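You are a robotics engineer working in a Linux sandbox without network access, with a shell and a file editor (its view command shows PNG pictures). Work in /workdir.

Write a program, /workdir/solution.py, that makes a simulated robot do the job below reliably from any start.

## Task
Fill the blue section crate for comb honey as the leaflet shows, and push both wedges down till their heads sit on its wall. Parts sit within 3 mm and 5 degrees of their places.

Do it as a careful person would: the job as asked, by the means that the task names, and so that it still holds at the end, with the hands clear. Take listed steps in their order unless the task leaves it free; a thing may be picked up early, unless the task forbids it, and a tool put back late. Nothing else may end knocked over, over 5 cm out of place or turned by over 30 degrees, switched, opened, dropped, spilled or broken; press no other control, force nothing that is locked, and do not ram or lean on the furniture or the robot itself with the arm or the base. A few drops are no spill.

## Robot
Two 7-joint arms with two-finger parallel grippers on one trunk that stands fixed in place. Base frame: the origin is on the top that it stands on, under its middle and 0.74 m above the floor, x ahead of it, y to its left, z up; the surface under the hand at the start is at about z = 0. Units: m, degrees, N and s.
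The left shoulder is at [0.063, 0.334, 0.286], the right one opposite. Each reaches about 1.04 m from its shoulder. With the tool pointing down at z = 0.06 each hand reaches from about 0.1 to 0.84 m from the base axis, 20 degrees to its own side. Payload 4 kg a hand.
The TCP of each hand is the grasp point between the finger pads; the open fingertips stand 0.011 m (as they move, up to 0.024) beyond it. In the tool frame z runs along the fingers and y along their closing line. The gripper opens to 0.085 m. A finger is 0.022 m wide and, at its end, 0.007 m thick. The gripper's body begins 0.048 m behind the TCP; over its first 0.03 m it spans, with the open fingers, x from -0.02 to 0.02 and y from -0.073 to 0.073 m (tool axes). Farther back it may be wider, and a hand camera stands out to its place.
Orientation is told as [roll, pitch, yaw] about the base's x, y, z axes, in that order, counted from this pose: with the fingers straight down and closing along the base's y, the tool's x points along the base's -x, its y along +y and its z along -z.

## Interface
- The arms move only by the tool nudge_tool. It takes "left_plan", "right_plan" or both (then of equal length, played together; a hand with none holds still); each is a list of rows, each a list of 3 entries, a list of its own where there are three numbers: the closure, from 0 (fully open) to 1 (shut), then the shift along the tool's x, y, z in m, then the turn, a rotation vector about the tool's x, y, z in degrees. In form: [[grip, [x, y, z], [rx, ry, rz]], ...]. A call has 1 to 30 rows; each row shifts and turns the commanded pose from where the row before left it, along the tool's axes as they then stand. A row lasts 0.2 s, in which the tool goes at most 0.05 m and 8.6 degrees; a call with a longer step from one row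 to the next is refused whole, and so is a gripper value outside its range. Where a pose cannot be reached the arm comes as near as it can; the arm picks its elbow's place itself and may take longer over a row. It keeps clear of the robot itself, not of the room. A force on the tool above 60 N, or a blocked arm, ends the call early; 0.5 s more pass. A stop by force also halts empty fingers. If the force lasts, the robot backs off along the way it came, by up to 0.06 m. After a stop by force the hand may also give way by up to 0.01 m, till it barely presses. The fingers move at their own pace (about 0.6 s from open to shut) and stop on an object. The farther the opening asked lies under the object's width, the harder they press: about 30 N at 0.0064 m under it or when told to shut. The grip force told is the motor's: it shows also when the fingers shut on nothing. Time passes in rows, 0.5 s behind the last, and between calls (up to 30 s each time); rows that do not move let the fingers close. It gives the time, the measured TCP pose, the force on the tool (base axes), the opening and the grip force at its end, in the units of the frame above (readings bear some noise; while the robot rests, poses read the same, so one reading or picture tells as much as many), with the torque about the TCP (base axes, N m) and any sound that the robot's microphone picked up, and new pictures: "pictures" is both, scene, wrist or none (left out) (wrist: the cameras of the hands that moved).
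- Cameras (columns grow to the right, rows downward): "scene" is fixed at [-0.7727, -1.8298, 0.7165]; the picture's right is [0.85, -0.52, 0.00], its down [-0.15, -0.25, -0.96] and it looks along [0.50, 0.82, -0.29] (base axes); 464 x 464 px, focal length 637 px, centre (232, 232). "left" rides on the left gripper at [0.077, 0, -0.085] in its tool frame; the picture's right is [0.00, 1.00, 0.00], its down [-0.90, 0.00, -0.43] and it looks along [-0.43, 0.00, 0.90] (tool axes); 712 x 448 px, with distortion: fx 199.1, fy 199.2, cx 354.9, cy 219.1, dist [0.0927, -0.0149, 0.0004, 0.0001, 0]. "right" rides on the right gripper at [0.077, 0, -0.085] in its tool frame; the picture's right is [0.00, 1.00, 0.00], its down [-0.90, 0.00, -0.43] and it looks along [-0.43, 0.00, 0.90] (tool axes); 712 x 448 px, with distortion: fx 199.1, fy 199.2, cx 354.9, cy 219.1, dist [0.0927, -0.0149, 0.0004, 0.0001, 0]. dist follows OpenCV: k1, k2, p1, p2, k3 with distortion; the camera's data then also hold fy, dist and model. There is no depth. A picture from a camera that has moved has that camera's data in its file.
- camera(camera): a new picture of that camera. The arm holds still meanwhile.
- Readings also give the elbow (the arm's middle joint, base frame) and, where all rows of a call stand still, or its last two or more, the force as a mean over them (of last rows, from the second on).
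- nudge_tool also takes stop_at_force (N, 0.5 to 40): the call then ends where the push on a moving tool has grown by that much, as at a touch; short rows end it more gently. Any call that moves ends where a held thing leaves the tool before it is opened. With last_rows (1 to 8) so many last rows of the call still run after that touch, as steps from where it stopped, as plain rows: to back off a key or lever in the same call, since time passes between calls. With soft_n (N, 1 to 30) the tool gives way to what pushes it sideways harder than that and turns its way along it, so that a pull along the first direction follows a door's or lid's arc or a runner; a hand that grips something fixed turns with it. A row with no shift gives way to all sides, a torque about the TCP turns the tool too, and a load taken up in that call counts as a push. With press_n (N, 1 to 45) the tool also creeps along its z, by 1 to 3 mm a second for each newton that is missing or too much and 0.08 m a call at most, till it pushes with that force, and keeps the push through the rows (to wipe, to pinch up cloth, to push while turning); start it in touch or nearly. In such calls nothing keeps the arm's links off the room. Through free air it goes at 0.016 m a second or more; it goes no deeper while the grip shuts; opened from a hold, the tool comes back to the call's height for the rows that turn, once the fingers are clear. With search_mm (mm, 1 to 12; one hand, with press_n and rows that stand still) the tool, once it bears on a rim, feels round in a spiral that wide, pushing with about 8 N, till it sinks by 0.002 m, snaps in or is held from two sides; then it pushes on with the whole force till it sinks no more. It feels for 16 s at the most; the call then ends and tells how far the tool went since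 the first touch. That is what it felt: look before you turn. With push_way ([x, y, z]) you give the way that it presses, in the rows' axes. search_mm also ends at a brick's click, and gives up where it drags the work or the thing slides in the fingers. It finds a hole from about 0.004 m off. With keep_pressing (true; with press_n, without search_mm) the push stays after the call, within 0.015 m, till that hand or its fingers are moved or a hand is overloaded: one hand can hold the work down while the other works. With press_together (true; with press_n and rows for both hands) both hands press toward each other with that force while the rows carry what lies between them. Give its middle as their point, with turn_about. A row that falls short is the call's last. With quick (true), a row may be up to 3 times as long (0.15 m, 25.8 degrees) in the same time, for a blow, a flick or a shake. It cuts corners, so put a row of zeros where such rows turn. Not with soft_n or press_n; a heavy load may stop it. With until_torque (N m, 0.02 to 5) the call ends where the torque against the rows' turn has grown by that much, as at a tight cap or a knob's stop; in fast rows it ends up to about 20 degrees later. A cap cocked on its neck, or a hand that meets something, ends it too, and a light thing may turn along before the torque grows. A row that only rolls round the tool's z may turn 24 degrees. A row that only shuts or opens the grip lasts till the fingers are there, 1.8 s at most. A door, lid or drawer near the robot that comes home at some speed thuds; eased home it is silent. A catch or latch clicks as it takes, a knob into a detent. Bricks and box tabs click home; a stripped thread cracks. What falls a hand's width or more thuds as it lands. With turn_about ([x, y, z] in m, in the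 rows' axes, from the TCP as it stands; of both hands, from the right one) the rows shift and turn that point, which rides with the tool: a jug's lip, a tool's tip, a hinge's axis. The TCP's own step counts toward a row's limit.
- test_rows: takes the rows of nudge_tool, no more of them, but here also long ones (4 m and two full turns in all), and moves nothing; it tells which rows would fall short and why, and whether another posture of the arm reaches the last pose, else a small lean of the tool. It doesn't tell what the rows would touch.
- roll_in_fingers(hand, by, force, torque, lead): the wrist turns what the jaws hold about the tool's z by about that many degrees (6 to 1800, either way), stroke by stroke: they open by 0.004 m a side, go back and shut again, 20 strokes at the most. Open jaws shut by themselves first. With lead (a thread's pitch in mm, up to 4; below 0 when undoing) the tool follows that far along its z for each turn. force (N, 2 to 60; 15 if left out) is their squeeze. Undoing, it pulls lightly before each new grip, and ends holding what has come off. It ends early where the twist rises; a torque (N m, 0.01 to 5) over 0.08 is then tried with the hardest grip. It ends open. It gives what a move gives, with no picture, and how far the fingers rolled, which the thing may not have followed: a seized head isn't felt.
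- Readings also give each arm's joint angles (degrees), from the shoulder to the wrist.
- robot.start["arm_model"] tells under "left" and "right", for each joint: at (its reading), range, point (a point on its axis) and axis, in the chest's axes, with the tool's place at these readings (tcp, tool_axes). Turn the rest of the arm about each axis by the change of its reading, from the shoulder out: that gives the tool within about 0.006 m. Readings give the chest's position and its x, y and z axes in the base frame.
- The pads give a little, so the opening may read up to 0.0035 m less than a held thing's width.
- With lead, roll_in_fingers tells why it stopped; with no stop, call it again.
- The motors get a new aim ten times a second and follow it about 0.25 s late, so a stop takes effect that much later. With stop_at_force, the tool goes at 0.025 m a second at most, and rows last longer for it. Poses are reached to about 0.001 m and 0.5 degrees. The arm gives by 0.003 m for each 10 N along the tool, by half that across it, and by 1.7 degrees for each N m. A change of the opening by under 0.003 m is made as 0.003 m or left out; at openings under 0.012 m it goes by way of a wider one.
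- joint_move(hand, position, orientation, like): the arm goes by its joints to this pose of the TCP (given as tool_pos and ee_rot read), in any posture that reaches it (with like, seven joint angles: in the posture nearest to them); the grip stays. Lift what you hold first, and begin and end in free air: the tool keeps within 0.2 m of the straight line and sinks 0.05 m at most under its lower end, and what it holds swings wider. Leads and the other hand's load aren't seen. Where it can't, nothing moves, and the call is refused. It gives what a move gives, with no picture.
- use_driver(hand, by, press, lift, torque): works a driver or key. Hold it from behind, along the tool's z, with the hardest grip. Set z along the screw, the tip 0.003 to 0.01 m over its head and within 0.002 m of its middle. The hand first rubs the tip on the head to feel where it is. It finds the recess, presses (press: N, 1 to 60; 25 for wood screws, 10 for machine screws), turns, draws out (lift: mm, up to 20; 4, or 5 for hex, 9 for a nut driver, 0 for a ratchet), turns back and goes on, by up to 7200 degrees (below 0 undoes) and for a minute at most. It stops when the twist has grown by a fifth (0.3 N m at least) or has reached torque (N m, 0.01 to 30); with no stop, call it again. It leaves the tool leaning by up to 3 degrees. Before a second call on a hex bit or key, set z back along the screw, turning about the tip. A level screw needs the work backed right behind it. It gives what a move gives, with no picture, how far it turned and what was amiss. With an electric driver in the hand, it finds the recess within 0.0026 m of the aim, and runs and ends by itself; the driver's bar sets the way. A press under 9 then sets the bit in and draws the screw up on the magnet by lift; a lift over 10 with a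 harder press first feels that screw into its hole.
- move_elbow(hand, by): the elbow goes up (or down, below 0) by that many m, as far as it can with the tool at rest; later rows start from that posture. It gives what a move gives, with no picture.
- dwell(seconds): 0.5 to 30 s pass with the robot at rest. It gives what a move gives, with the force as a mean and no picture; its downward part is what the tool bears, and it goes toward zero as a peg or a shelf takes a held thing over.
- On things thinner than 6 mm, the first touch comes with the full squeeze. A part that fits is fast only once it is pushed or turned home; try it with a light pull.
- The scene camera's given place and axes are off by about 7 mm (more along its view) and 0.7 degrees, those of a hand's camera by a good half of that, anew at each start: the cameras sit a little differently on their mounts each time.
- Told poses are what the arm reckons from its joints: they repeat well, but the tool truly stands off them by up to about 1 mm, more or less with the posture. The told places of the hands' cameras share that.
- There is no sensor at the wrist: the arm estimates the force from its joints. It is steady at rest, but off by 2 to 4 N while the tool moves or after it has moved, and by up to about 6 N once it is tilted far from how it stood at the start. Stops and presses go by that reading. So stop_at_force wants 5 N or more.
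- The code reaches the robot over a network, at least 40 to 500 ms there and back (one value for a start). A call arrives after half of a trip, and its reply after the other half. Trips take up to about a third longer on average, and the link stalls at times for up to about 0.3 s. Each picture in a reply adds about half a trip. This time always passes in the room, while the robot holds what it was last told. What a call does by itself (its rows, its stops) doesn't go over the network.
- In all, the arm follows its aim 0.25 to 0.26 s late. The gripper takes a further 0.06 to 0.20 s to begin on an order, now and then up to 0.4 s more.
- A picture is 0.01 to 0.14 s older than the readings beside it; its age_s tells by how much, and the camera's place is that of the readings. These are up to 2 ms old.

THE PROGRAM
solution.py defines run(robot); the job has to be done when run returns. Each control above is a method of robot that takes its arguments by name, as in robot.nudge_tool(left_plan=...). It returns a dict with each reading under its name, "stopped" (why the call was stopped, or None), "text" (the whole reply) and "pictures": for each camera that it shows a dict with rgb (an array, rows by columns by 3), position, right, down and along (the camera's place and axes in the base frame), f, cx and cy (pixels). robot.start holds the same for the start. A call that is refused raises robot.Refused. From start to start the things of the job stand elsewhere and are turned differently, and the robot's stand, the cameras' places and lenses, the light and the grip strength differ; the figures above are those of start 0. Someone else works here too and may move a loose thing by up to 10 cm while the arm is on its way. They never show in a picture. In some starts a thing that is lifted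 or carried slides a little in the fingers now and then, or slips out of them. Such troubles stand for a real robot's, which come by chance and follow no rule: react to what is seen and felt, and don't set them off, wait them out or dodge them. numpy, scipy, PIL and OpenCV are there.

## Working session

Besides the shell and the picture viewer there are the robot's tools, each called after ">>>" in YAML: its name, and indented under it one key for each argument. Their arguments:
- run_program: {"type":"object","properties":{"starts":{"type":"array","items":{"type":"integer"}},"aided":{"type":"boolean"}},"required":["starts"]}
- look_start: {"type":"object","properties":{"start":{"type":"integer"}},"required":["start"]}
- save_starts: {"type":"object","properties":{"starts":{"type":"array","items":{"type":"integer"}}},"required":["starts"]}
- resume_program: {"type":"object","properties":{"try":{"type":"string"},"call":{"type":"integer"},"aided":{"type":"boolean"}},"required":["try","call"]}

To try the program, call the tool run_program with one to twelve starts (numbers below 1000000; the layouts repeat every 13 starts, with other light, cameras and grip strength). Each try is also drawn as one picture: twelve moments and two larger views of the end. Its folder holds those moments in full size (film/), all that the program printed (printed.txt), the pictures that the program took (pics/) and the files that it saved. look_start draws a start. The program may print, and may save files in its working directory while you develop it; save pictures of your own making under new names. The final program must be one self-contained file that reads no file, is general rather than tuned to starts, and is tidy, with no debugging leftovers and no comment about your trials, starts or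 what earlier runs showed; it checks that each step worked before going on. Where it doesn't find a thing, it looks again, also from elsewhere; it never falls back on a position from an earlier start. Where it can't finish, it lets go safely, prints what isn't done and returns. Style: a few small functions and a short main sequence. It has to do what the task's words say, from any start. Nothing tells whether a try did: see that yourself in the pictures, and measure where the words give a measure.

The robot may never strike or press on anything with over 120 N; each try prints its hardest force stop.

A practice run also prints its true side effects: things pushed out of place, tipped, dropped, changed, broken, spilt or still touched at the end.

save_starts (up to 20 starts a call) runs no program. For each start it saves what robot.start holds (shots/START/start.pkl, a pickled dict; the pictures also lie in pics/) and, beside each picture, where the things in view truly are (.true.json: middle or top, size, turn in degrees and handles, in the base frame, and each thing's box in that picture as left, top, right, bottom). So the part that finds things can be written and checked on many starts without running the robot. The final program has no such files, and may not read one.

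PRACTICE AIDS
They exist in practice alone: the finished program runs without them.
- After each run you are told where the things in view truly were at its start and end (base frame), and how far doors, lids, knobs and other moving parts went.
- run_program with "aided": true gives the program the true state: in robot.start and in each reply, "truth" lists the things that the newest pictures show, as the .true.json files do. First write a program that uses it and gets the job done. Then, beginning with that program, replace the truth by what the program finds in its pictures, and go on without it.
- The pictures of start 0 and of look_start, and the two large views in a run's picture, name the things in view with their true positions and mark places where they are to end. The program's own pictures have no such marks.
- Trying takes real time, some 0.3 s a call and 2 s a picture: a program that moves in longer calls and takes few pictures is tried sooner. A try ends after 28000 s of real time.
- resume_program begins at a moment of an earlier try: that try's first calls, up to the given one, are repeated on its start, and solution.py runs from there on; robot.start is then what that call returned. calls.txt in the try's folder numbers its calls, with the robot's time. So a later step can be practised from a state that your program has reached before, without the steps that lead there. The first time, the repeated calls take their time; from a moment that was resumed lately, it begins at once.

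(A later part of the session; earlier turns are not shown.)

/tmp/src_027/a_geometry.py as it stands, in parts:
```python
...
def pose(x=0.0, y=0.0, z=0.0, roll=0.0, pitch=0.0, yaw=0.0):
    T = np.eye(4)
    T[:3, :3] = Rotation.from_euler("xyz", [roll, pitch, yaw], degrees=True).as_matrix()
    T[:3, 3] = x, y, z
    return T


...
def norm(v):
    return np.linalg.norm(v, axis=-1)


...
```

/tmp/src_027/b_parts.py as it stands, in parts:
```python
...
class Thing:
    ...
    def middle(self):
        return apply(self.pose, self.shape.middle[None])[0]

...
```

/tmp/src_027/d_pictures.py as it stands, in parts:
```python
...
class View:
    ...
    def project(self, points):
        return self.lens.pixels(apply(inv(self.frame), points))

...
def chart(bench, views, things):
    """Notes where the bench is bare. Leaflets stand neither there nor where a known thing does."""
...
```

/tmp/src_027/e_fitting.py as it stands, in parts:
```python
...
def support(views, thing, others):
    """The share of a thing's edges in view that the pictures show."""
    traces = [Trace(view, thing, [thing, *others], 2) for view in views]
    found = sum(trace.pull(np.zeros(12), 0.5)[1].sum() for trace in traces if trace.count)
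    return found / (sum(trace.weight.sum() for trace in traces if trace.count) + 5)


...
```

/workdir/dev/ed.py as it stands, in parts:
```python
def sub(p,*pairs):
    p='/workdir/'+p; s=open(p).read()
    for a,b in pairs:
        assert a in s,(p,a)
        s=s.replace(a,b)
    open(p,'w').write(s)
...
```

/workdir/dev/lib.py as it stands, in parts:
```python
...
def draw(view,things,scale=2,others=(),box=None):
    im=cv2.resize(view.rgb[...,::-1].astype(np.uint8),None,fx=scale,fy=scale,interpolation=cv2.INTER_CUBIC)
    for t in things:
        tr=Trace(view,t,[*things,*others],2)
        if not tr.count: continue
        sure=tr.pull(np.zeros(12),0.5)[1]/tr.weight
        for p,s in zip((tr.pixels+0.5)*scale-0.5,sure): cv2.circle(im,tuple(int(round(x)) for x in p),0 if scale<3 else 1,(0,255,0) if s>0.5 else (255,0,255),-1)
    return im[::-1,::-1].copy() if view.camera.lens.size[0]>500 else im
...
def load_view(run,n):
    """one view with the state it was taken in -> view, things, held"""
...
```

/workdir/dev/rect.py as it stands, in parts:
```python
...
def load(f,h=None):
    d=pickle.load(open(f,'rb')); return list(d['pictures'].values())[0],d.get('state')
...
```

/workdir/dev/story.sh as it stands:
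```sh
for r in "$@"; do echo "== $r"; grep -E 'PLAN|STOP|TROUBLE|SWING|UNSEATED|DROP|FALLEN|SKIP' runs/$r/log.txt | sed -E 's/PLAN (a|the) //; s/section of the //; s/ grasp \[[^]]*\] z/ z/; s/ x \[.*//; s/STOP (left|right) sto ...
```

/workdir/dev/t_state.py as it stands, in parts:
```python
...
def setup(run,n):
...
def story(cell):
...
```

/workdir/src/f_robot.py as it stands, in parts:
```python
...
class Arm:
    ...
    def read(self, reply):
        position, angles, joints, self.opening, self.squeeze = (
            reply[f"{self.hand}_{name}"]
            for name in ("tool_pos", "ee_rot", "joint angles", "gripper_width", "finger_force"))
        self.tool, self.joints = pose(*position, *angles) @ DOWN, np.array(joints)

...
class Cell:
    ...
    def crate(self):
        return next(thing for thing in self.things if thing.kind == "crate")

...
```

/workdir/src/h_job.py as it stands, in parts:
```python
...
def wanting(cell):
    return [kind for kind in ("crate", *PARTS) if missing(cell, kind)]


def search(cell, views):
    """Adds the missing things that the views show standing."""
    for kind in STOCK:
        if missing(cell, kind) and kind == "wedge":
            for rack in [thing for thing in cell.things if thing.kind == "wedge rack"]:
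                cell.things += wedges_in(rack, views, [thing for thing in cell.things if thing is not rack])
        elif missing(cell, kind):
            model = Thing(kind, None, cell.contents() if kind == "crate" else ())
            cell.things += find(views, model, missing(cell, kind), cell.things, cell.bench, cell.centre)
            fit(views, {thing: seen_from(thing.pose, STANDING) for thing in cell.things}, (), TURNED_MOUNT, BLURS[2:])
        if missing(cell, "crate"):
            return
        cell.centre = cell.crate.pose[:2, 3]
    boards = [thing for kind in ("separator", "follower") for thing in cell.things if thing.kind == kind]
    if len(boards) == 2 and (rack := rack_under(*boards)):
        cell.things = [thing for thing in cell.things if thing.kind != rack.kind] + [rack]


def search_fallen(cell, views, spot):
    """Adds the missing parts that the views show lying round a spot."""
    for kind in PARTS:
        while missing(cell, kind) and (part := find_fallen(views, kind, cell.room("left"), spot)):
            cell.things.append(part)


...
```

```bash
cd /workdir
for r in 028_start27 028_start36 028_start37; do bash dev/story.sh $r | head -22 | cut -c1-120; done
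```

```text
== 028_start27
[78] separator [0. 0.011 0.013] w3 left effort 4.6 part [0.181 -0.211 0.01] z [0. 0. -1.]
[130] DROP separator [0.146 0.062 0.189]
[133] TROUBLE the separator slipped out
[210] TROUBLE no hand can take the separator
[319] SKIP the separator
[386] back row [-0.054 0.037 0.005] w48 left effort 14.8 part [0.04 0.225 -0.001] z [-0.643 0. -0.766]
[455] TROUBLE no free way for the right arm
[493] TROUBLE the crate isn't where it was
[648] back row [0.054 0.037 0.005] w48 right effort 16.6 part [0.04 0.225 -0.001] z [-0.5 0. -0.866]
[705] TROUBLE no free way for the left arm
[736] TROUBLE the crate isn't where it was
[778] TROUBLE no free way for the right arm
[876] back row [0.054 0.037 0.005] w48 right effort 16.9 part [0.04 0.224 -0.001] z [-0.5 0. -0.866]
[944] TROUBLE no free way for the left arm
[977] TROUBLE the crate isn't where it was
[1015] TROUBLE no free way for the right arm
[1048] SKIP a back row
== 028_start36
[79] separator [0. 0.011 0.013] w3 left effort 4.4 part [0.113 0.741 0.01] z [0.174 0. -0.985]
[114] DROP separator [0.2 0.591 0.166]
[117] TROUBLE the separator slipped out
[216] FALLEN separator v26 [0.233 0.623 0.009] up [0.002 0.99 0.142] low 0.0023
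[216] TROUBLE no hand can take the separator
[308] SKIP the separator
[370] back row [0.054 0.037 0.005] w48 left effort 7.1 part [0.161 0.224 -0.] z [0.5 0. -0.866]
[456] back row [-0.054 0.037 0.005] w48 left effort 4.6 part [0.219 0.38 -0.001] z [-0.342 0. -0.94]
[535] front row [0.054 -0.015 0.005] w48 left effort 11.6 part [0.029 0.216 -0.001] z [0.342 0. -0.94]
[625] front row [-0.054 -0.015 0.005] w48 left effort 2.6 part [0.338 0.195 0.] z [0. 0. -1.]
[656] DROP section [0.339 0.198 0.164]
[659] TROUBLE the section slipped out
[726] front row [-0.054 -0.015 0.005] w48 left effort 3.0 part [0.322 0.206 0.] z [0. 0. -1.]
== 028_start37
[80] separator [0. 0.011 0.013] w3 left effort 7.7 part [0.238 0.569 0.01] z [-0.342 0. -0.94]
[111] DROP separator [0.276 0.465 0.167]
[114] TROUBLE the separator slipped out
[179] separator [0. 0.011 0.013] w3 left effort 7.6 part [0.313 0.501 0.01] z [-0.342 0. -0.94]
[199] TROUBLE the separator isn't where it was
[265] separator [0. 0.011 0.013] w3 left effort 7.8 part [0.314 0.502 0.009] z [-0.342 0. -0.94]
[286] TROUBLE the separator isn't where it was
[353] separator [0. 0.011 0.013] w3 right effort 7.7 part [0.312 0.501 0.008] z [0.643 0. -0.766]
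[377] TROUBLE the separator isn't where it was
[450] separator [0. 0.011 0.013] w3 left effort 7.8 part [0.314 0.501 0.009] z [-0.342 0. -0.94]
[477] STOP(the force on the tool )
[481] TROUBLE the hand got no hold of the separator
[582] FALLEN separator v70 [0.307 0.501 0.016] up [-0. 0.924 0.383] low 0.0005
[582] TROUBLE no hand can take the separator
[668] SKIP the separator
[722] back row [0.054 0.037 0.005] w48 right effort 6.8 part [0.39 0.331 -0.001] z [0.342 0. -0.94]
[804] back row [-0.054 0.037 0.005] w48 right effort 1.5 part [0.229 0.026 0.] z [0.174 0. -0.985]
[868] front row [0.054 -0.015 0.005] w48 right effort 4.1 part [0.077 0.192 0.] z [0. 0. -1.]
[907] DROP section [0.17 0.228 0.195]
[910] TROUBLE the section slipped out
[1002] FALLEN section v137 [0.173 0.236 0.166] up [0.005 0. 1.] low 0.1122
```

```bash
cd /workdir; python - <<'EOF'
exec(open('dev/ed.py').read())
sub('src/h_job.py',('''    """Adds the missing things that the views show standing."""
''','''    """Adds the missing things that the views show standing. The separator can only stand in its rack."""
    known = list(cell.things)
'''),('''        cell.things = [thing for thing in cell.things if thing.kind != rack.kind] + [rack]
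''','''        cell.things = [thing for thing in cell.things if thing.kind != rack.kind] + [rack]
    else:
        cell.things = [thing for thing in cell.things if thing.kind != "separator" or thing in known]
'''))
EOF
python dev/build.py hooks; grep -n "v[0-9]* sep" runs/028_start37/log.txt | sed -n 5,12p | cut -c1-150; grep "stock:" runs/028_start27/log.txt | sed -n 2p | tr '|' '\n' | grep separ
cat > dev/t_fs.py <<'EOF'
# t_fs.py run:first:last:x:y ... searches anew for the separator in those views, then plans
exec(open('/workdir/dev/t_state.py').read().split("if sys.argv[0]")[0])
from multiprocessing import Pool
def one(a):
    run,i,j,x,y=a.split(':'); cell=setup(run,int(j)+1); V=[load_view(run,k)[0] for k in range(int(i),int(j)+1)]
    cell.things=[t for t in cell.things if t.kind not in('separator','junk')]
    for p in cell.places: p.part=None
    cell.centre=cell.crate.pose[:2,3]; search(cell,V); w=wanting(cell); search_fallen(cell,V,np.array([float(x),float(y)]))
    if wanting(cell): return a+' not found'
    t=next(t for t in cell.things if t.kind=='separator'); chart(cell.bench,V,cell.things)
    pickle.dump(([(x.kind,x.pose) for x in cell.things],cell.bench),open(f'/tmp/fs_{run}_{j}.pkl','wb'))
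    cv2.imwrite(f'/tmp/fs_{run}_{j}.png',draw(max(V,key=lambda v:-norm(v.project(t.middle[None])[0]-(355,140))),[t],1.6,[])[0:500,220:920])
    return f"{a} {w} {t.middle.round(3)} up {t.pose[2,:3].round(2)} sup {support(V,t,[x for x in cell.things if x is not t]):.2f} "+story(cell)
if __name__=='__main__':
    with Pool(2) as p:
        for l in p.imap(one,sys.argv[1:]): print(l,flush=True)
EOF
for r in 27 36 37; do python - <<EOF
import pickle,glob
print($r,[(int(f[-7:-4]),int(pickle.load(open(f,'rb'))['t'])) for f in sorted(glob.glob('/workdir/runs/028_start$r/v*.pkl'))[12:40]])
EOF
done
```

```text
1926 lines
50:[193]   v23 sep 0.37 moved 1.0 -0.5 -0.4 0.0 0.0 0.2
51:[193]   v23 sep 0.40 moved -4.1 7.5 -0.0 -0.0 0.0 -2.8
52:[193]   v23 sep 0.37 moved -5.5 4.3 0.0 -0.0 -0.0 -4.2
53:[193]   v23 sep 0.55 moved 3.6 -7.2 -0.1 -0.0 0.0 -1.0
54:[193]   v23 sep 0.40 moved 3.9 6.8 -0.0 -0.0 0.0 -2.6
55:[193]   v23 sep 0.49 moved 2.2 7.2 -0.1 0.0 0.0 -1.1
56:[193]   v23 sep 0.54 moved -7.3 -1.7 -9.2 -7.0 -0.9 -1.1
58:[199]   v24 sep 0.20 moved -0.6 1.8 0.6 -0.1 0.2 -1.6
 separator [0.099 0.068 0.006] 90
27 [(12, 104), (13, 109), (14, 139), (15, 146), (16, 153), (17, 157), (18, 162), (19, 168), (20, 187), (21, 192), (22, 198), (23, 236), (24, 237), (25, 242), (26, 246), (27, 251), (28, 257), (29, 275), (30, 281), (31, 286), (32, 320), (33, 321), (34, 327), (35, 332), (36, 337), (37, 344), (38, 363), (39, 368)]
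36 [(12, 97), (13, 102), (14, 123), (15, 132), (16, 137), (17, 140), (18, 145), (19, 151), (20, 155), (21, 161), (22, 179), (23, 200), (24, 204), (25, 208), (26, 212), (27, 238), (28, 240), (29, 243), (30, 246), (31, 251), (32, 256), (33, 261), (34, 266), (35, 285), (36, 309), (37, 310), (38, 313), (39, 317)]
37 [(12, 95), (13, 100), (14, 121), (15, 125), (16, 131), (17, 135), (18, 139), (19, 144), (20, 149), (21, 164), (22, 168), (23, 193), (24, 198), (25, 209), (26, 212), (27, 217), (28, 221), (29, 225), (30, 230), (31, 236), (32, 251), (33, 254), (34, 280), (35, 285), (36, 295), (37, 299), (38, 304), (39, 308)]
```

```bash
cd /workdir; ls; wc -l src/*.py; cat dev/t_fs.py
```

```text
dev
old
pics
runs
shots
solution.py
src
src_before_recovery
start0
truth.py
  149 src/a_geometry.py
  101 src/b_parts.py
  139 src/c_arms.py
  163 src/d_pictures.py
  153 src/e_fitting.py
  169 src/ea_finding.py
  346 src/f_robot.py
  298 src/g_planning.py
  318 src/h_job.py
 1836 total
# t_fs.py run:first:last:x:y ... searches anew for the separator in those views, then plans
exec(open('/workdir/dev/t_state.py').read().split("if sys.argv[0]")[0])
from multiprocessing import Pool
def one(a):
    run,i,j,x,y=a.split(':'); cell=setup(run,int(j)+1); V=[load_view(run,k)[0] for k in range(int(i),int(j)+1)]
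    cell.things=[t for t in cell.things if t.kind not in('separator','junk')]
    for p in cell.places: p.part=None
    cell.centre=cell.crate.pose[:2,3]; search(cell,V); w=wanting(cell); search_fallen(cell,V,np.array([float(x),float(y)]))
    if wanting(cell): return a+' not found'
    t=next(t for t in cell.things if t.kind=='separator'); chart(cell.bench,V,cell.things)
    pickle.dump(([(x.kind,x.pose) for x in cell.things],cell.bench),open(f'/tmp/fs_{run}_{j}.pkl','wb'))
    cv2.imwrite(f'/tmp/fs_{run}_{j}.png',draw(max(V,key=lambda v:-norm(v.project(t.middle[None])[0]-(355,140))),[t],1.6,[])[0:500,220:920])
    return f"{a} {w} {t.middle.round(3)} up {t.pose[2,:3].round(2)} sup {support(V,t,[x for x in cell.things if x is not t]):.2f} "+story(cell)
if __name__=='__main__':
    with Pool(2) as p:
        for l in p.imap(one,sys.argv[1:]): print(l,flush=True)
```

```bash
cd /workdir; cat src/a_geometry.py src/b_parts.py src/c_arms.py
```

```text
"""Fills the section crate as its leaflet shows: separator, back row, front row, follower, wedges."""
from contextlib import suppress
from dataclasses import dataclass, replace
from functools import cached_property, lru_cache
from itertools import islice, permutations, product

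import cv2
import numpy as np
from scipy import ndimage
from scipy.linalg import block_diag
from scipy.spatial.transform import Rotation

MM = 0.001
HANDS = ("left", "right")
UP = np.array([0.0, 0.0, 1.0])
DOWN = np.diag([-1.0, 1.0, -1.0, 1.0])
inv = np.linalg.inv


class Trouble(Exception):
    """A step did not work."""


# ---------------------------------------------------------------- geometry

def pose(x=0.0, y=0.0, z=0.0, roll=0.0, pitch=0.0, yaw=0.0):
    T = np.eye(4)
    T[:3, :3] = Rotation.from_euler("xyz", [roll, pitch, yaw], degrees=True).as_matrix()
    T[:3, 3] = x, y, z
    return T


def twist(v):
    """The pose made of a shift v[:3] and a rotation vector v[3:]."""
    T = np.eye(4)
    T[:3, :3] = cv2.Rodrigues(np.array(v[3:], float))[0]
    T[:3, 3] = v[:3]
    return T


def between(A, B):
    """Shift and rotation vector from pose A to pose B, in A's axes."""
    D = inv(A) @ B
    return np.r_[D[:3, 3], Rotation.from_matrix(D[:3, :3]).as_rotvec()]


def apart(A, B):
    """Distance and angle in degrees between two poses."""
    v = between(A, B)
    return np.array([norm(v[:3]), np.degrees(norm(v[3:]))])


def apply(T, points):
    return points @ np.swapaxes(T[..., :3, :3], -1, -2) + T[..., None, :3, 3]


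def raised(T, height):
    return pose(z=height) @ T


def aligned(T, direction, pivot):
    """T, turned about a point till its axis that is nearest to the direction lies along it."""
    axes = np.c_[T[:3, :3], -T[:3, :3]]
    nearest = axes[:, (direction @ axes).argmax()]
    return pose(*pivot) @ twist(np.r_[0, 0, 0, np.cross(nearest, direction)]) @ pose(*-pivot) @ T


def norm(v):
    return np.linalg.norm(v, axis=-1)


def unit(v):
    return v / np.maximum(norm(v), 1e-12)[..., None]


def rod_distance(points, a, b, radius):
    along = b - a
    t = np.clip(((points - a) * along).sum(-1) / (along * along).sum(-1), 0, 1)
    return norm(points - a - t[..., None] * along) - radius


def block(x, y, z, top_x=None, top_y=None):
    """The corners of a box from three ranges in mm; its top may span other ranges than its foot."""
    levels = (z[0], x, y), (z[1], top_x or x, top_y or y)
    return np.array([[a, b, c] for c, xs, ys in levels for a in xs for b in ys]) * MM


def mirrored(blocks, axis):
    return blocks + [b * (1 - 2 * np.eye(3)[axis]) for b in blocks]


class Solid:
    """A union of blocks."""

    def __init__(self, blocks):
        self.corners = np.array(blocks)
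        a, b, c = (self.corners[:, i] for i in ([0, 4, 0, 2, 0, 1], [1, 5, 1, 3, 2, 3], [2, 6, 4, 6, 4, 5]))
        normals = unit(np.cross(b - a, c - a))
        normals *= np.sign((normals * (a - self.corners.mean(1, keepdims=True))).sum(-1))[..., None]
        self.planes = np.dstack([normals, -(normals * a).sum(-1)]).swapaxes(0, 1).reshape(-1, 4).astype(np.float32)
        self.low, self.high = self.corners.min((0, 1)), self.corners.max((0, 1))
        self.middle, self.radius = (self.low + self.high) / 2, norm(self.high - self.low) / 2

    def heights(self, points):
        """How far points lie outside the faces, by face, block and point."""
        heights = self.planes[:, :3] @ points.reshape(-1, 3).T.astype(np.float32) + self.planes[:, 3:]
        return heights.reshape(6, len(self.corners), -1)

    def distance(self, points):
        """Distance of points from the nearest block's outermost face; below 0 inside."""
        return self.heights(points).max(0).min(0).reshape(points.shape[:-1])

    def blocks_way(self, eye, points):
        """Whether the straight way from the eye to each point leads through the solid."""
        outside = self.heights(eye)
        rate = self.heights(points) - outside
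        cross, inward = -outside / (rate + 1e-12), rate < 0
        return ((cross * inward).max(0).clip(0) < np.where(inward, 1, cross).min(0).clip(None, 1)).any(0)

    @lru_cache
    def edges(self, step):
        """Points on the blocks' edges and the edges' directions."""
        points, directions = [], []
        for corners, i, bit in product(self.corners, range(8), (1, 2, 4)):
            if not i & bit:
                along = corners[i + bit] - corners[i]
                count = int(norm(along) / step) + 1
                points += [corners[i] + k * along for k in (np.arange(count) + 0.5) / count]
                directions += [unit(along)] * count
        return np.array(points), np.array(directions)

    @lru_cache
    def creases(self, step):
        """The edge points at which the solid's surface bends, with their directions."""
        points, directions = self.edges(step)
        u, v = (np.eye(3)[(np.abs(directions).argmax(1) + k) % 3] * 0.3 * MM for k in (1, 2))
        filled = sum(self.distance(points + a * u + b * v) < 0 for a, b in product((-1, 1), repeat=2))
        return points[filled % 2 == 1], directions[filled % 2 == 1]

    @lru_cache
    def surface(self, step):
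        """Points spread over the faces and corners."""
        points = []
        for c in self.corners:
            shares = [np.linspace(0, 1, int(norm(c[bit] - c[0]) / step) + 2) for bit in (4, 2, 1)]
            k = np.array([k for k in product(*shares) if 0 in k or 1 in k])
            points.append(np.einsum("ni,nj,nk->nijk", *np.stack([1 - k.T, k.T], -1)).reshape(-1, 8) @ c)
        points = np.vstack(points)
        return points[self.distance(points) > -0.1 * MM]

# ---------------------------------------------------------------- the parts
# Each has its origin in the middle of its foot, x along its length and z up.

PARTS = ("separator", "section", "follower", "wedge")
SHAPES = {
    "crate": Solid(
        mirrored([block((-114, 114), (61.5, 66.5), (0, 75))], 1)
        + [block((-94, 94), y, (0, 5)) for y in ((-61.5, -36.3), (-27.4, 7.3), (16, 48.1), (57, 61.5))]
        + [block((-14.5, 14.5), (-61.5, 61.5), (0, 5))]
        + mirrored([block((109, 114), (-61.5, 9.1), (0, 75)), block((109, 114), (12.8, 61.5), (0, 75)),
                    block((109, 114), (9.1, 12.8), (0, 25)), block((94, 109), (-61.5, 61.5), (0, 5)),
                    block((46, 52), (-61.5, -56.5), (30, 75)), block((78, 84), (-61.5, -56.5), (30, 75))], 0)),
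    "section": Solid(
        [block((-54, 54), (-24, 24), z) for z in ((0, 3), (105, 108))] + [block((-51, 51), (-0.5, 0.5), (3, 105))]
        + mirrored([block((51, 54), (-24, 24), (3, 105))], 0)),
    "separator": Solid(
        [block((-108, 108), (-1.5, 1.5), (0, 11.5))]
        + [block(x, (-1.5, 1.5), (11.5, 74)) for x in ((-118, -94), (-14, 14), (94, 118))]
        + [block(x, (-1.5, 1.5), z) for x in ((-94, -14), (14, 94))
           for z in ((11.5, 18), (22, 34), (38, 50), (54, 74))]),
    "follower": Solid([block((-108, 108), (-5, 5), (0, 85)), block((-30, 30), (-5, 5), (85, 135), top_x=(-24, 24))]),
    "wedge": Solid([block((-12, 12), (-2, 3), (0, 52), top_y=(-2, 10)), block((-12, 12), (-10, 10), (52, 82))]),
    "wedge rack": Solid([block((-65, 65), (-30, 30), (0, 10))] + mirrored([block((15, 55), (-15, 15), (10, 60))], 0)),
    "board rack": Solid([block((-80, 80), (-50, 50), (0, 10))] + mirrored(
        [block((42, 58), (y, y + 6), (10, 42)) for y in (-33.5, -22.5, 13, 31)], 0)),
    "open pads": Solid(mirrored([block((-11, 11), (42.6, 49), (-26.4, 10))], 1)),
}


def turned(kind, **angles):
    """A turn about a part's middle."""
    return pose(*SHAPES[kind].middle) @ pose(**angles) @ pose(*-SHAPES[kind].middle)


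@lru_cache
def symmetries(kind):
    """The turns that leave a part as it is, or of a wedge its head."""
    pitches = (0, 90, 180, 270) if kind == "section" else (0,)
    return [turned(kind, pitch=pitch, yaw=yaw) for pitch in pitches for yaw in (0, 180)]


@lru_cache
def shape_with(kind, contents):
    return Solid(np.vstack([SHAPES[kind].corners] + [apply(part.pose, part.shape.corners) for part in contents]))


@dataclass(eq=False)
class Thing:
    """A thing and where it is. Its contents are things given in its own axes."""
    kind: str
    pose: np.ndarray
    contents: tuple = ()

    @property
    def shape(self):
        return shape_with(self.kind, self.contents) if self.contents else SHAPES[self.kind]

    @property
    def middle(self):
        return apply(self.pose, self.shape.middle[None])[0]

    @property
    def points(self):
        return apply(self.pose, self.shape.edges(0.015)[0])

    def levelled(self):
        """The thing, set level if it nearly is."""
        level = aligned(self.pose, UP, self.middle)
        return replace(self, pose=level if apart(level, self.pose)[1] < 2 else self.pose)

    def top_up(self):
        """The thing, with that of its like sides as its top that faces up the most."""
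        return replace(self, pose=max((self.pose @ S for S in symmetries(self.kind)[::2]), key=lambda T: T[2, 2]))


BENCH_WIDTH, LEAFLET_HEIGHT, LEAFLET_FEET = 0.70, 0.27, (0.13, 0.31)
CHART_STEP, CHART_REACH = 0.005, 1.5


@dataclass
class Bench:
    """The bench, in axes whose x runs out from the wall behind it, and how far out leaflets stand along that wall."""
    frame: np.ndarray
    stations: tuple = (0,)
    feet: tuple = LEAFLET_FEET[1:]
    bare: np.ndarray = None

    def clearance(self, points):
        """How far the bare bench reaches round the spots under these points."""
        spots = apply(inv(self.frame), points)[:, :2] + (0, CHART_REACH)
        return ndimage.map_coordinates(self.bare, spots.T / CHART_STEP, order=0)

    def depth(self, points):
        return (points - self.frame[:3, 3]) @ self.frame[:3, 0]

    def gap(self, points):
        """Distance of points from the bench and from the leaflets, which stand like tents."""
        depth, along, z = np.moveaxis(apply(inv(self.frame), points), -1, 0)
        off_slope = 0.94 * (depth - np.interp(along, self.stations, self.feet)) + 0.34 * z
        return np.minimum(z, np.maximum(z - LEAFLET_HEIGHT, off_slope))

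# ---------------------------------------------------------------- the arms' shape and reach

SHOULDER = {"left": np.array([0.06, 0.33, 0.2857]), "right": np.array([0.06, -0.33, 0.2857])}
JOINT_SIGN = {"left": np.array([-1, 1, 1, 1, 1, 1, 1]), "right": np.array([1, 1, -1, 1, -1, 1, -1])}
UPPER_ARM, FOREARM, HAND_LENGTH, LINK_RADIUS = 0.4208, 0.3144, 0.3095, 0.047
JOINT_RANGE = np.array([[-175, -126, -175, 2, -175, -117, -175], [175, 126, 175, 145, 175, 117, 175]])
FLANGE = np.diag([-1.0, -1.0, 1.0])
FULL_OPENING = 0.085
MAST = [((0, 0, 0), (0, 0, 0.03), 0.05), ((0.025, 0, 0.085), (-0.09, 0, 0.085), 0.033),
        ((-0.005, 0, 0.1), (-0.14, 0, 0.76), 0.022), ((-0.14, -0.03, 0.85), (-0.14, 0.03, 0.85), 0.07)]


def fingertip(opening):
    """How far the fingertips stand beyond the TCP."""
    return np.interp(opening, [0, 0.024, 0.048, 0.06, 0.085], [0.024, 0.0235, 0.021, 0.019, 0.0115])


@lru_cache
def fingers(opening):
    """Pads, knuckles, links and palm in the tool's axes."""
    w, t = opening / 2 / MM, fingertip(opening) / MM
    bend = np.interp(opening, [0, 0.06, 0.085], [-62, -80, -88])
    finger = [block((-11, 11), (w, w + 6.5), (t - 38, t)), block((-8, 8), (w + 6.5, w + 13), (t - 38, t - 5)),
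              block((-14, 14), (w, w + 30), (t - 52, t - 39)),
              block((-14, 14), (50, 69), (bend - 7, t - 48), top_y=(w + 15, w + 31)),
              block((-19.5, 19.5), (6, 20), (-60, t - 38), top_y=(w, w + 13))]
    palm = [block((-20, 20), (-32, 32), (-80, -48)), block((-32, 32), (-42, 42), (-100, -72))]
    return Solid(mirrored(finger, 1) + palm)


WRIST = Solid([block((-34, 34), (-34, 34), (-190, -100)), block((62, 104), (-16, 16), (-114, -66)),
               block((34, 86), (-46, 46), (-178, -150)), block((-62, -34), (-18, 18), (-122, -84))])


def hand_points(opening, step=0.02):
    return np.vstack([fingers(round(opening, 3)).surface(step), WRIST.surface(max(2 * step, 0.015))])


def turn(axis, angles):
    return Rotation.from_rotvec(np.outer(angles, np.eye(3)["xyz".index(axis)])).as_matrix()


def links(hand, joints):
    """Elbows, wrists and tool poses for rows of joint angles."""
    a = np.radians(np.atleast_2d(joints) * JOINT_SIGN[hand]).T
    R = turn("z", a[0]) @ turn("y", a[1])
    elbow = SHOULDER[hand] + UPPER_ARM * R[:, :, 2]
    R = R @ turn("z", a[2]) @ turn("y", a[3])
    wrist = elbow + FOREARM * R[:, :, 2]
    R = R @ turn("z", a[4]) @ turn("y", a[5]) @ turn("z", a[6]) @ FLANGE
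    T = np.tile(np.eye(4), (len(R), 1, 1))
    T[:, :3, :3], T[:, :3, 3] = R, wrist + HAND_LENGTH * R[:, :, 2]
    return elbow, wrist, T


def posture(hand, tools, swivel=0.0):
    """Elbow-up joint angles for tool poses, NaN where they are out of reach."""
    tools = np.reshape(tools, (-1, 4, 4))
    reach = tools[:, :3, 3] - HAND_LENGTH * tools[:, :3, 2] - SHOULDER[hand]
    length = norm(reach)[:, None]
    along = reach / length
    side = np.cross([0, 0, 1], along)
    side /= norm(side)[:, None]
    out = np.cos(np.radians(swivel)) * np.cross(along, side) + np.sin(np.radians(swivel)) * side
    cos = (UPPER_ARM ** 2 + length ** 2 - FOREARM ** 2) / (2 * UPPER_ARM * length)
    reached, cos = cos[:, 0] < 1, np.minimum(cos, 1)
    upper = cos * along + np.sqrt(1 - cos ** 2) * out
    lean = np.where((upper * along)[:, :2].sum(1) < 0, -1, 1)
    a1, a2 = np.arctan2(lean * upper[:, 1], lean * upper[:, 0]), lean * np.arccos(np.clip(upper[:, 2], -1, 1))
    R = turn("z", a1) @ turn("y", a2)
    fore = np.einsum("nji,nj->ni", R, reach - UPPER_ARM * upper)
    a3, a4 = np.arctan2(fore[:, 1], fore[:, 0]), np.arctan2(norm(fore[:, :2]), fore[:, 2])
    M = np.swapaxes(R @ turn("z", a3) @ turn("y", a4), 1, 2) @ tools[:, :3, :3] @ FLANGE
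    a5, a6 = np.arctan2(M[:, 1, 2], M[:, 0, 2]), np.arccos(np.clip(M[:, 2, 2], -1, 1))
    joints = np.degrees(np.c_[a1, a2, a3, a4, a5, a6, np.arctan2(M[:, 2, 1], -M[:, 2, 0])]) * JOINT_SIGN[hand]
    return np.where(reached[:, None], joints, np.nan)


def joint_room(joints):
    """Degrees left to the nearest joint limit; a stretched elbow counts as one."""
    room = np.minimum(joints - JOINT_RANGE[0], JOINT_RANGE[1] - joints)
    room[..., 3] = np.minimum(room[..., 3], (joints[..., 3] - 10) / 2)
    return np.nan_to_num(room.min(-1), nan=-90)


def arm_rods(hand, joints):
    """Upper arm, forearm, neck, fingers and camera as rods: two ends and a radius."""
    (elbow,), (wrist,), (T,) = links(hand, joints)
    a, b, c, d, e = apply(T, MM * np.array([[0, 0, -80], [0, 40, -50], [0, -40, -50], [80, 0, -90], [60, 0, -160]]))
    return [(SHOULDER[hand], elbow, LINK_RADIUS), (elbow, wrist, LINK_RADIUS), (wrist, a, LINK_RADIUS),
            (b, c, 0.06), (d, e, 0.04)]


def other(hand):
    return HANDS[hand == "left"]


@dataclass
class Room:
    """What an arm has to keep clear of."""
    bench: Bench
    things: list
    other_arm: np.ndarray

    def robot_gap(self, hand, joints, points):
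        """For each posture, the least distance of arm and points on the tool from the rest of the robot and the wall.

        That of the forearm from the things counts too."""
        elbow, wrist, T = links(hand, joints)
        shoulder = SHOULDER[hand] + 0 * elbow
        k = np.linspace(0, 1, 7)[:, None, None]
        ends = shoulder + 0.3 * (elbow - shoulder), elbow, wrist, wrist + 0.13 * T[:, :3, 2]
        upper, fore, neck = (np.swapaxes(a + k * (b - a), 0, 1) for a, b in zip(ends, ends[1:]))
        cloud = np.concatenate([upper, fore, neck, apply(T, points)], 1)
        radius = np.where(np.arange(cloud.shape[1]) < 21, LINK_RADIUS, 0)
        foot = np.array([1, 1, 0])
        gap = self.bench.depth(cloud)
        far = SHOULDER[other(hand)]
        for a, b, r in MAST + arm_rods(other(hand), self.other_arm) + [(far * foot, far, LINK_RADIUS + 0.005)]:
            gap = np.minimum(gap, rod_distance(cloud, np.array(a), np.array(b), r))
        own = np.minimum(rod_distance(cloud[:, 14:], SHOULDER[hand] * foot, SHOULDER[hand], LINK_RADIUS + 0.005),
                         rod_distance(cloud[:, 14:], shoulder[:, None], elbow[:, None], LINK_RADIUS))
        gap[:, 14:] = np.minimum(gap[:, 14:], own)
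        gap[:, 7:21] = np.minimum(gap[:, 7:21], self.gap(cloud[:, 7:21], 0.11))
        return (gap - radius).min(1)

    def gap(self, cloud, reach=0.04):
        """Distance of points from the bench and from what stands there within some reach."""
        gap = self.bench.gap(cloud)
        for thing in self.things:
            local = apply(inv(thing.pose), cloud)
            near = (np.maximum(thing.shape.low - local, local - thing.shape.high) < reach).all(-1)
            gap[near] = np.minimum(gap[near], thing.shape.distance(local[near]))
        return gap

    def thing_gap(self, tools, points):
        """That distance for each tool pose, of points that ride on it."""
        return self.gap(apply(np.reshape(tools, (-1, 4, 4)), points)).min(1)
```

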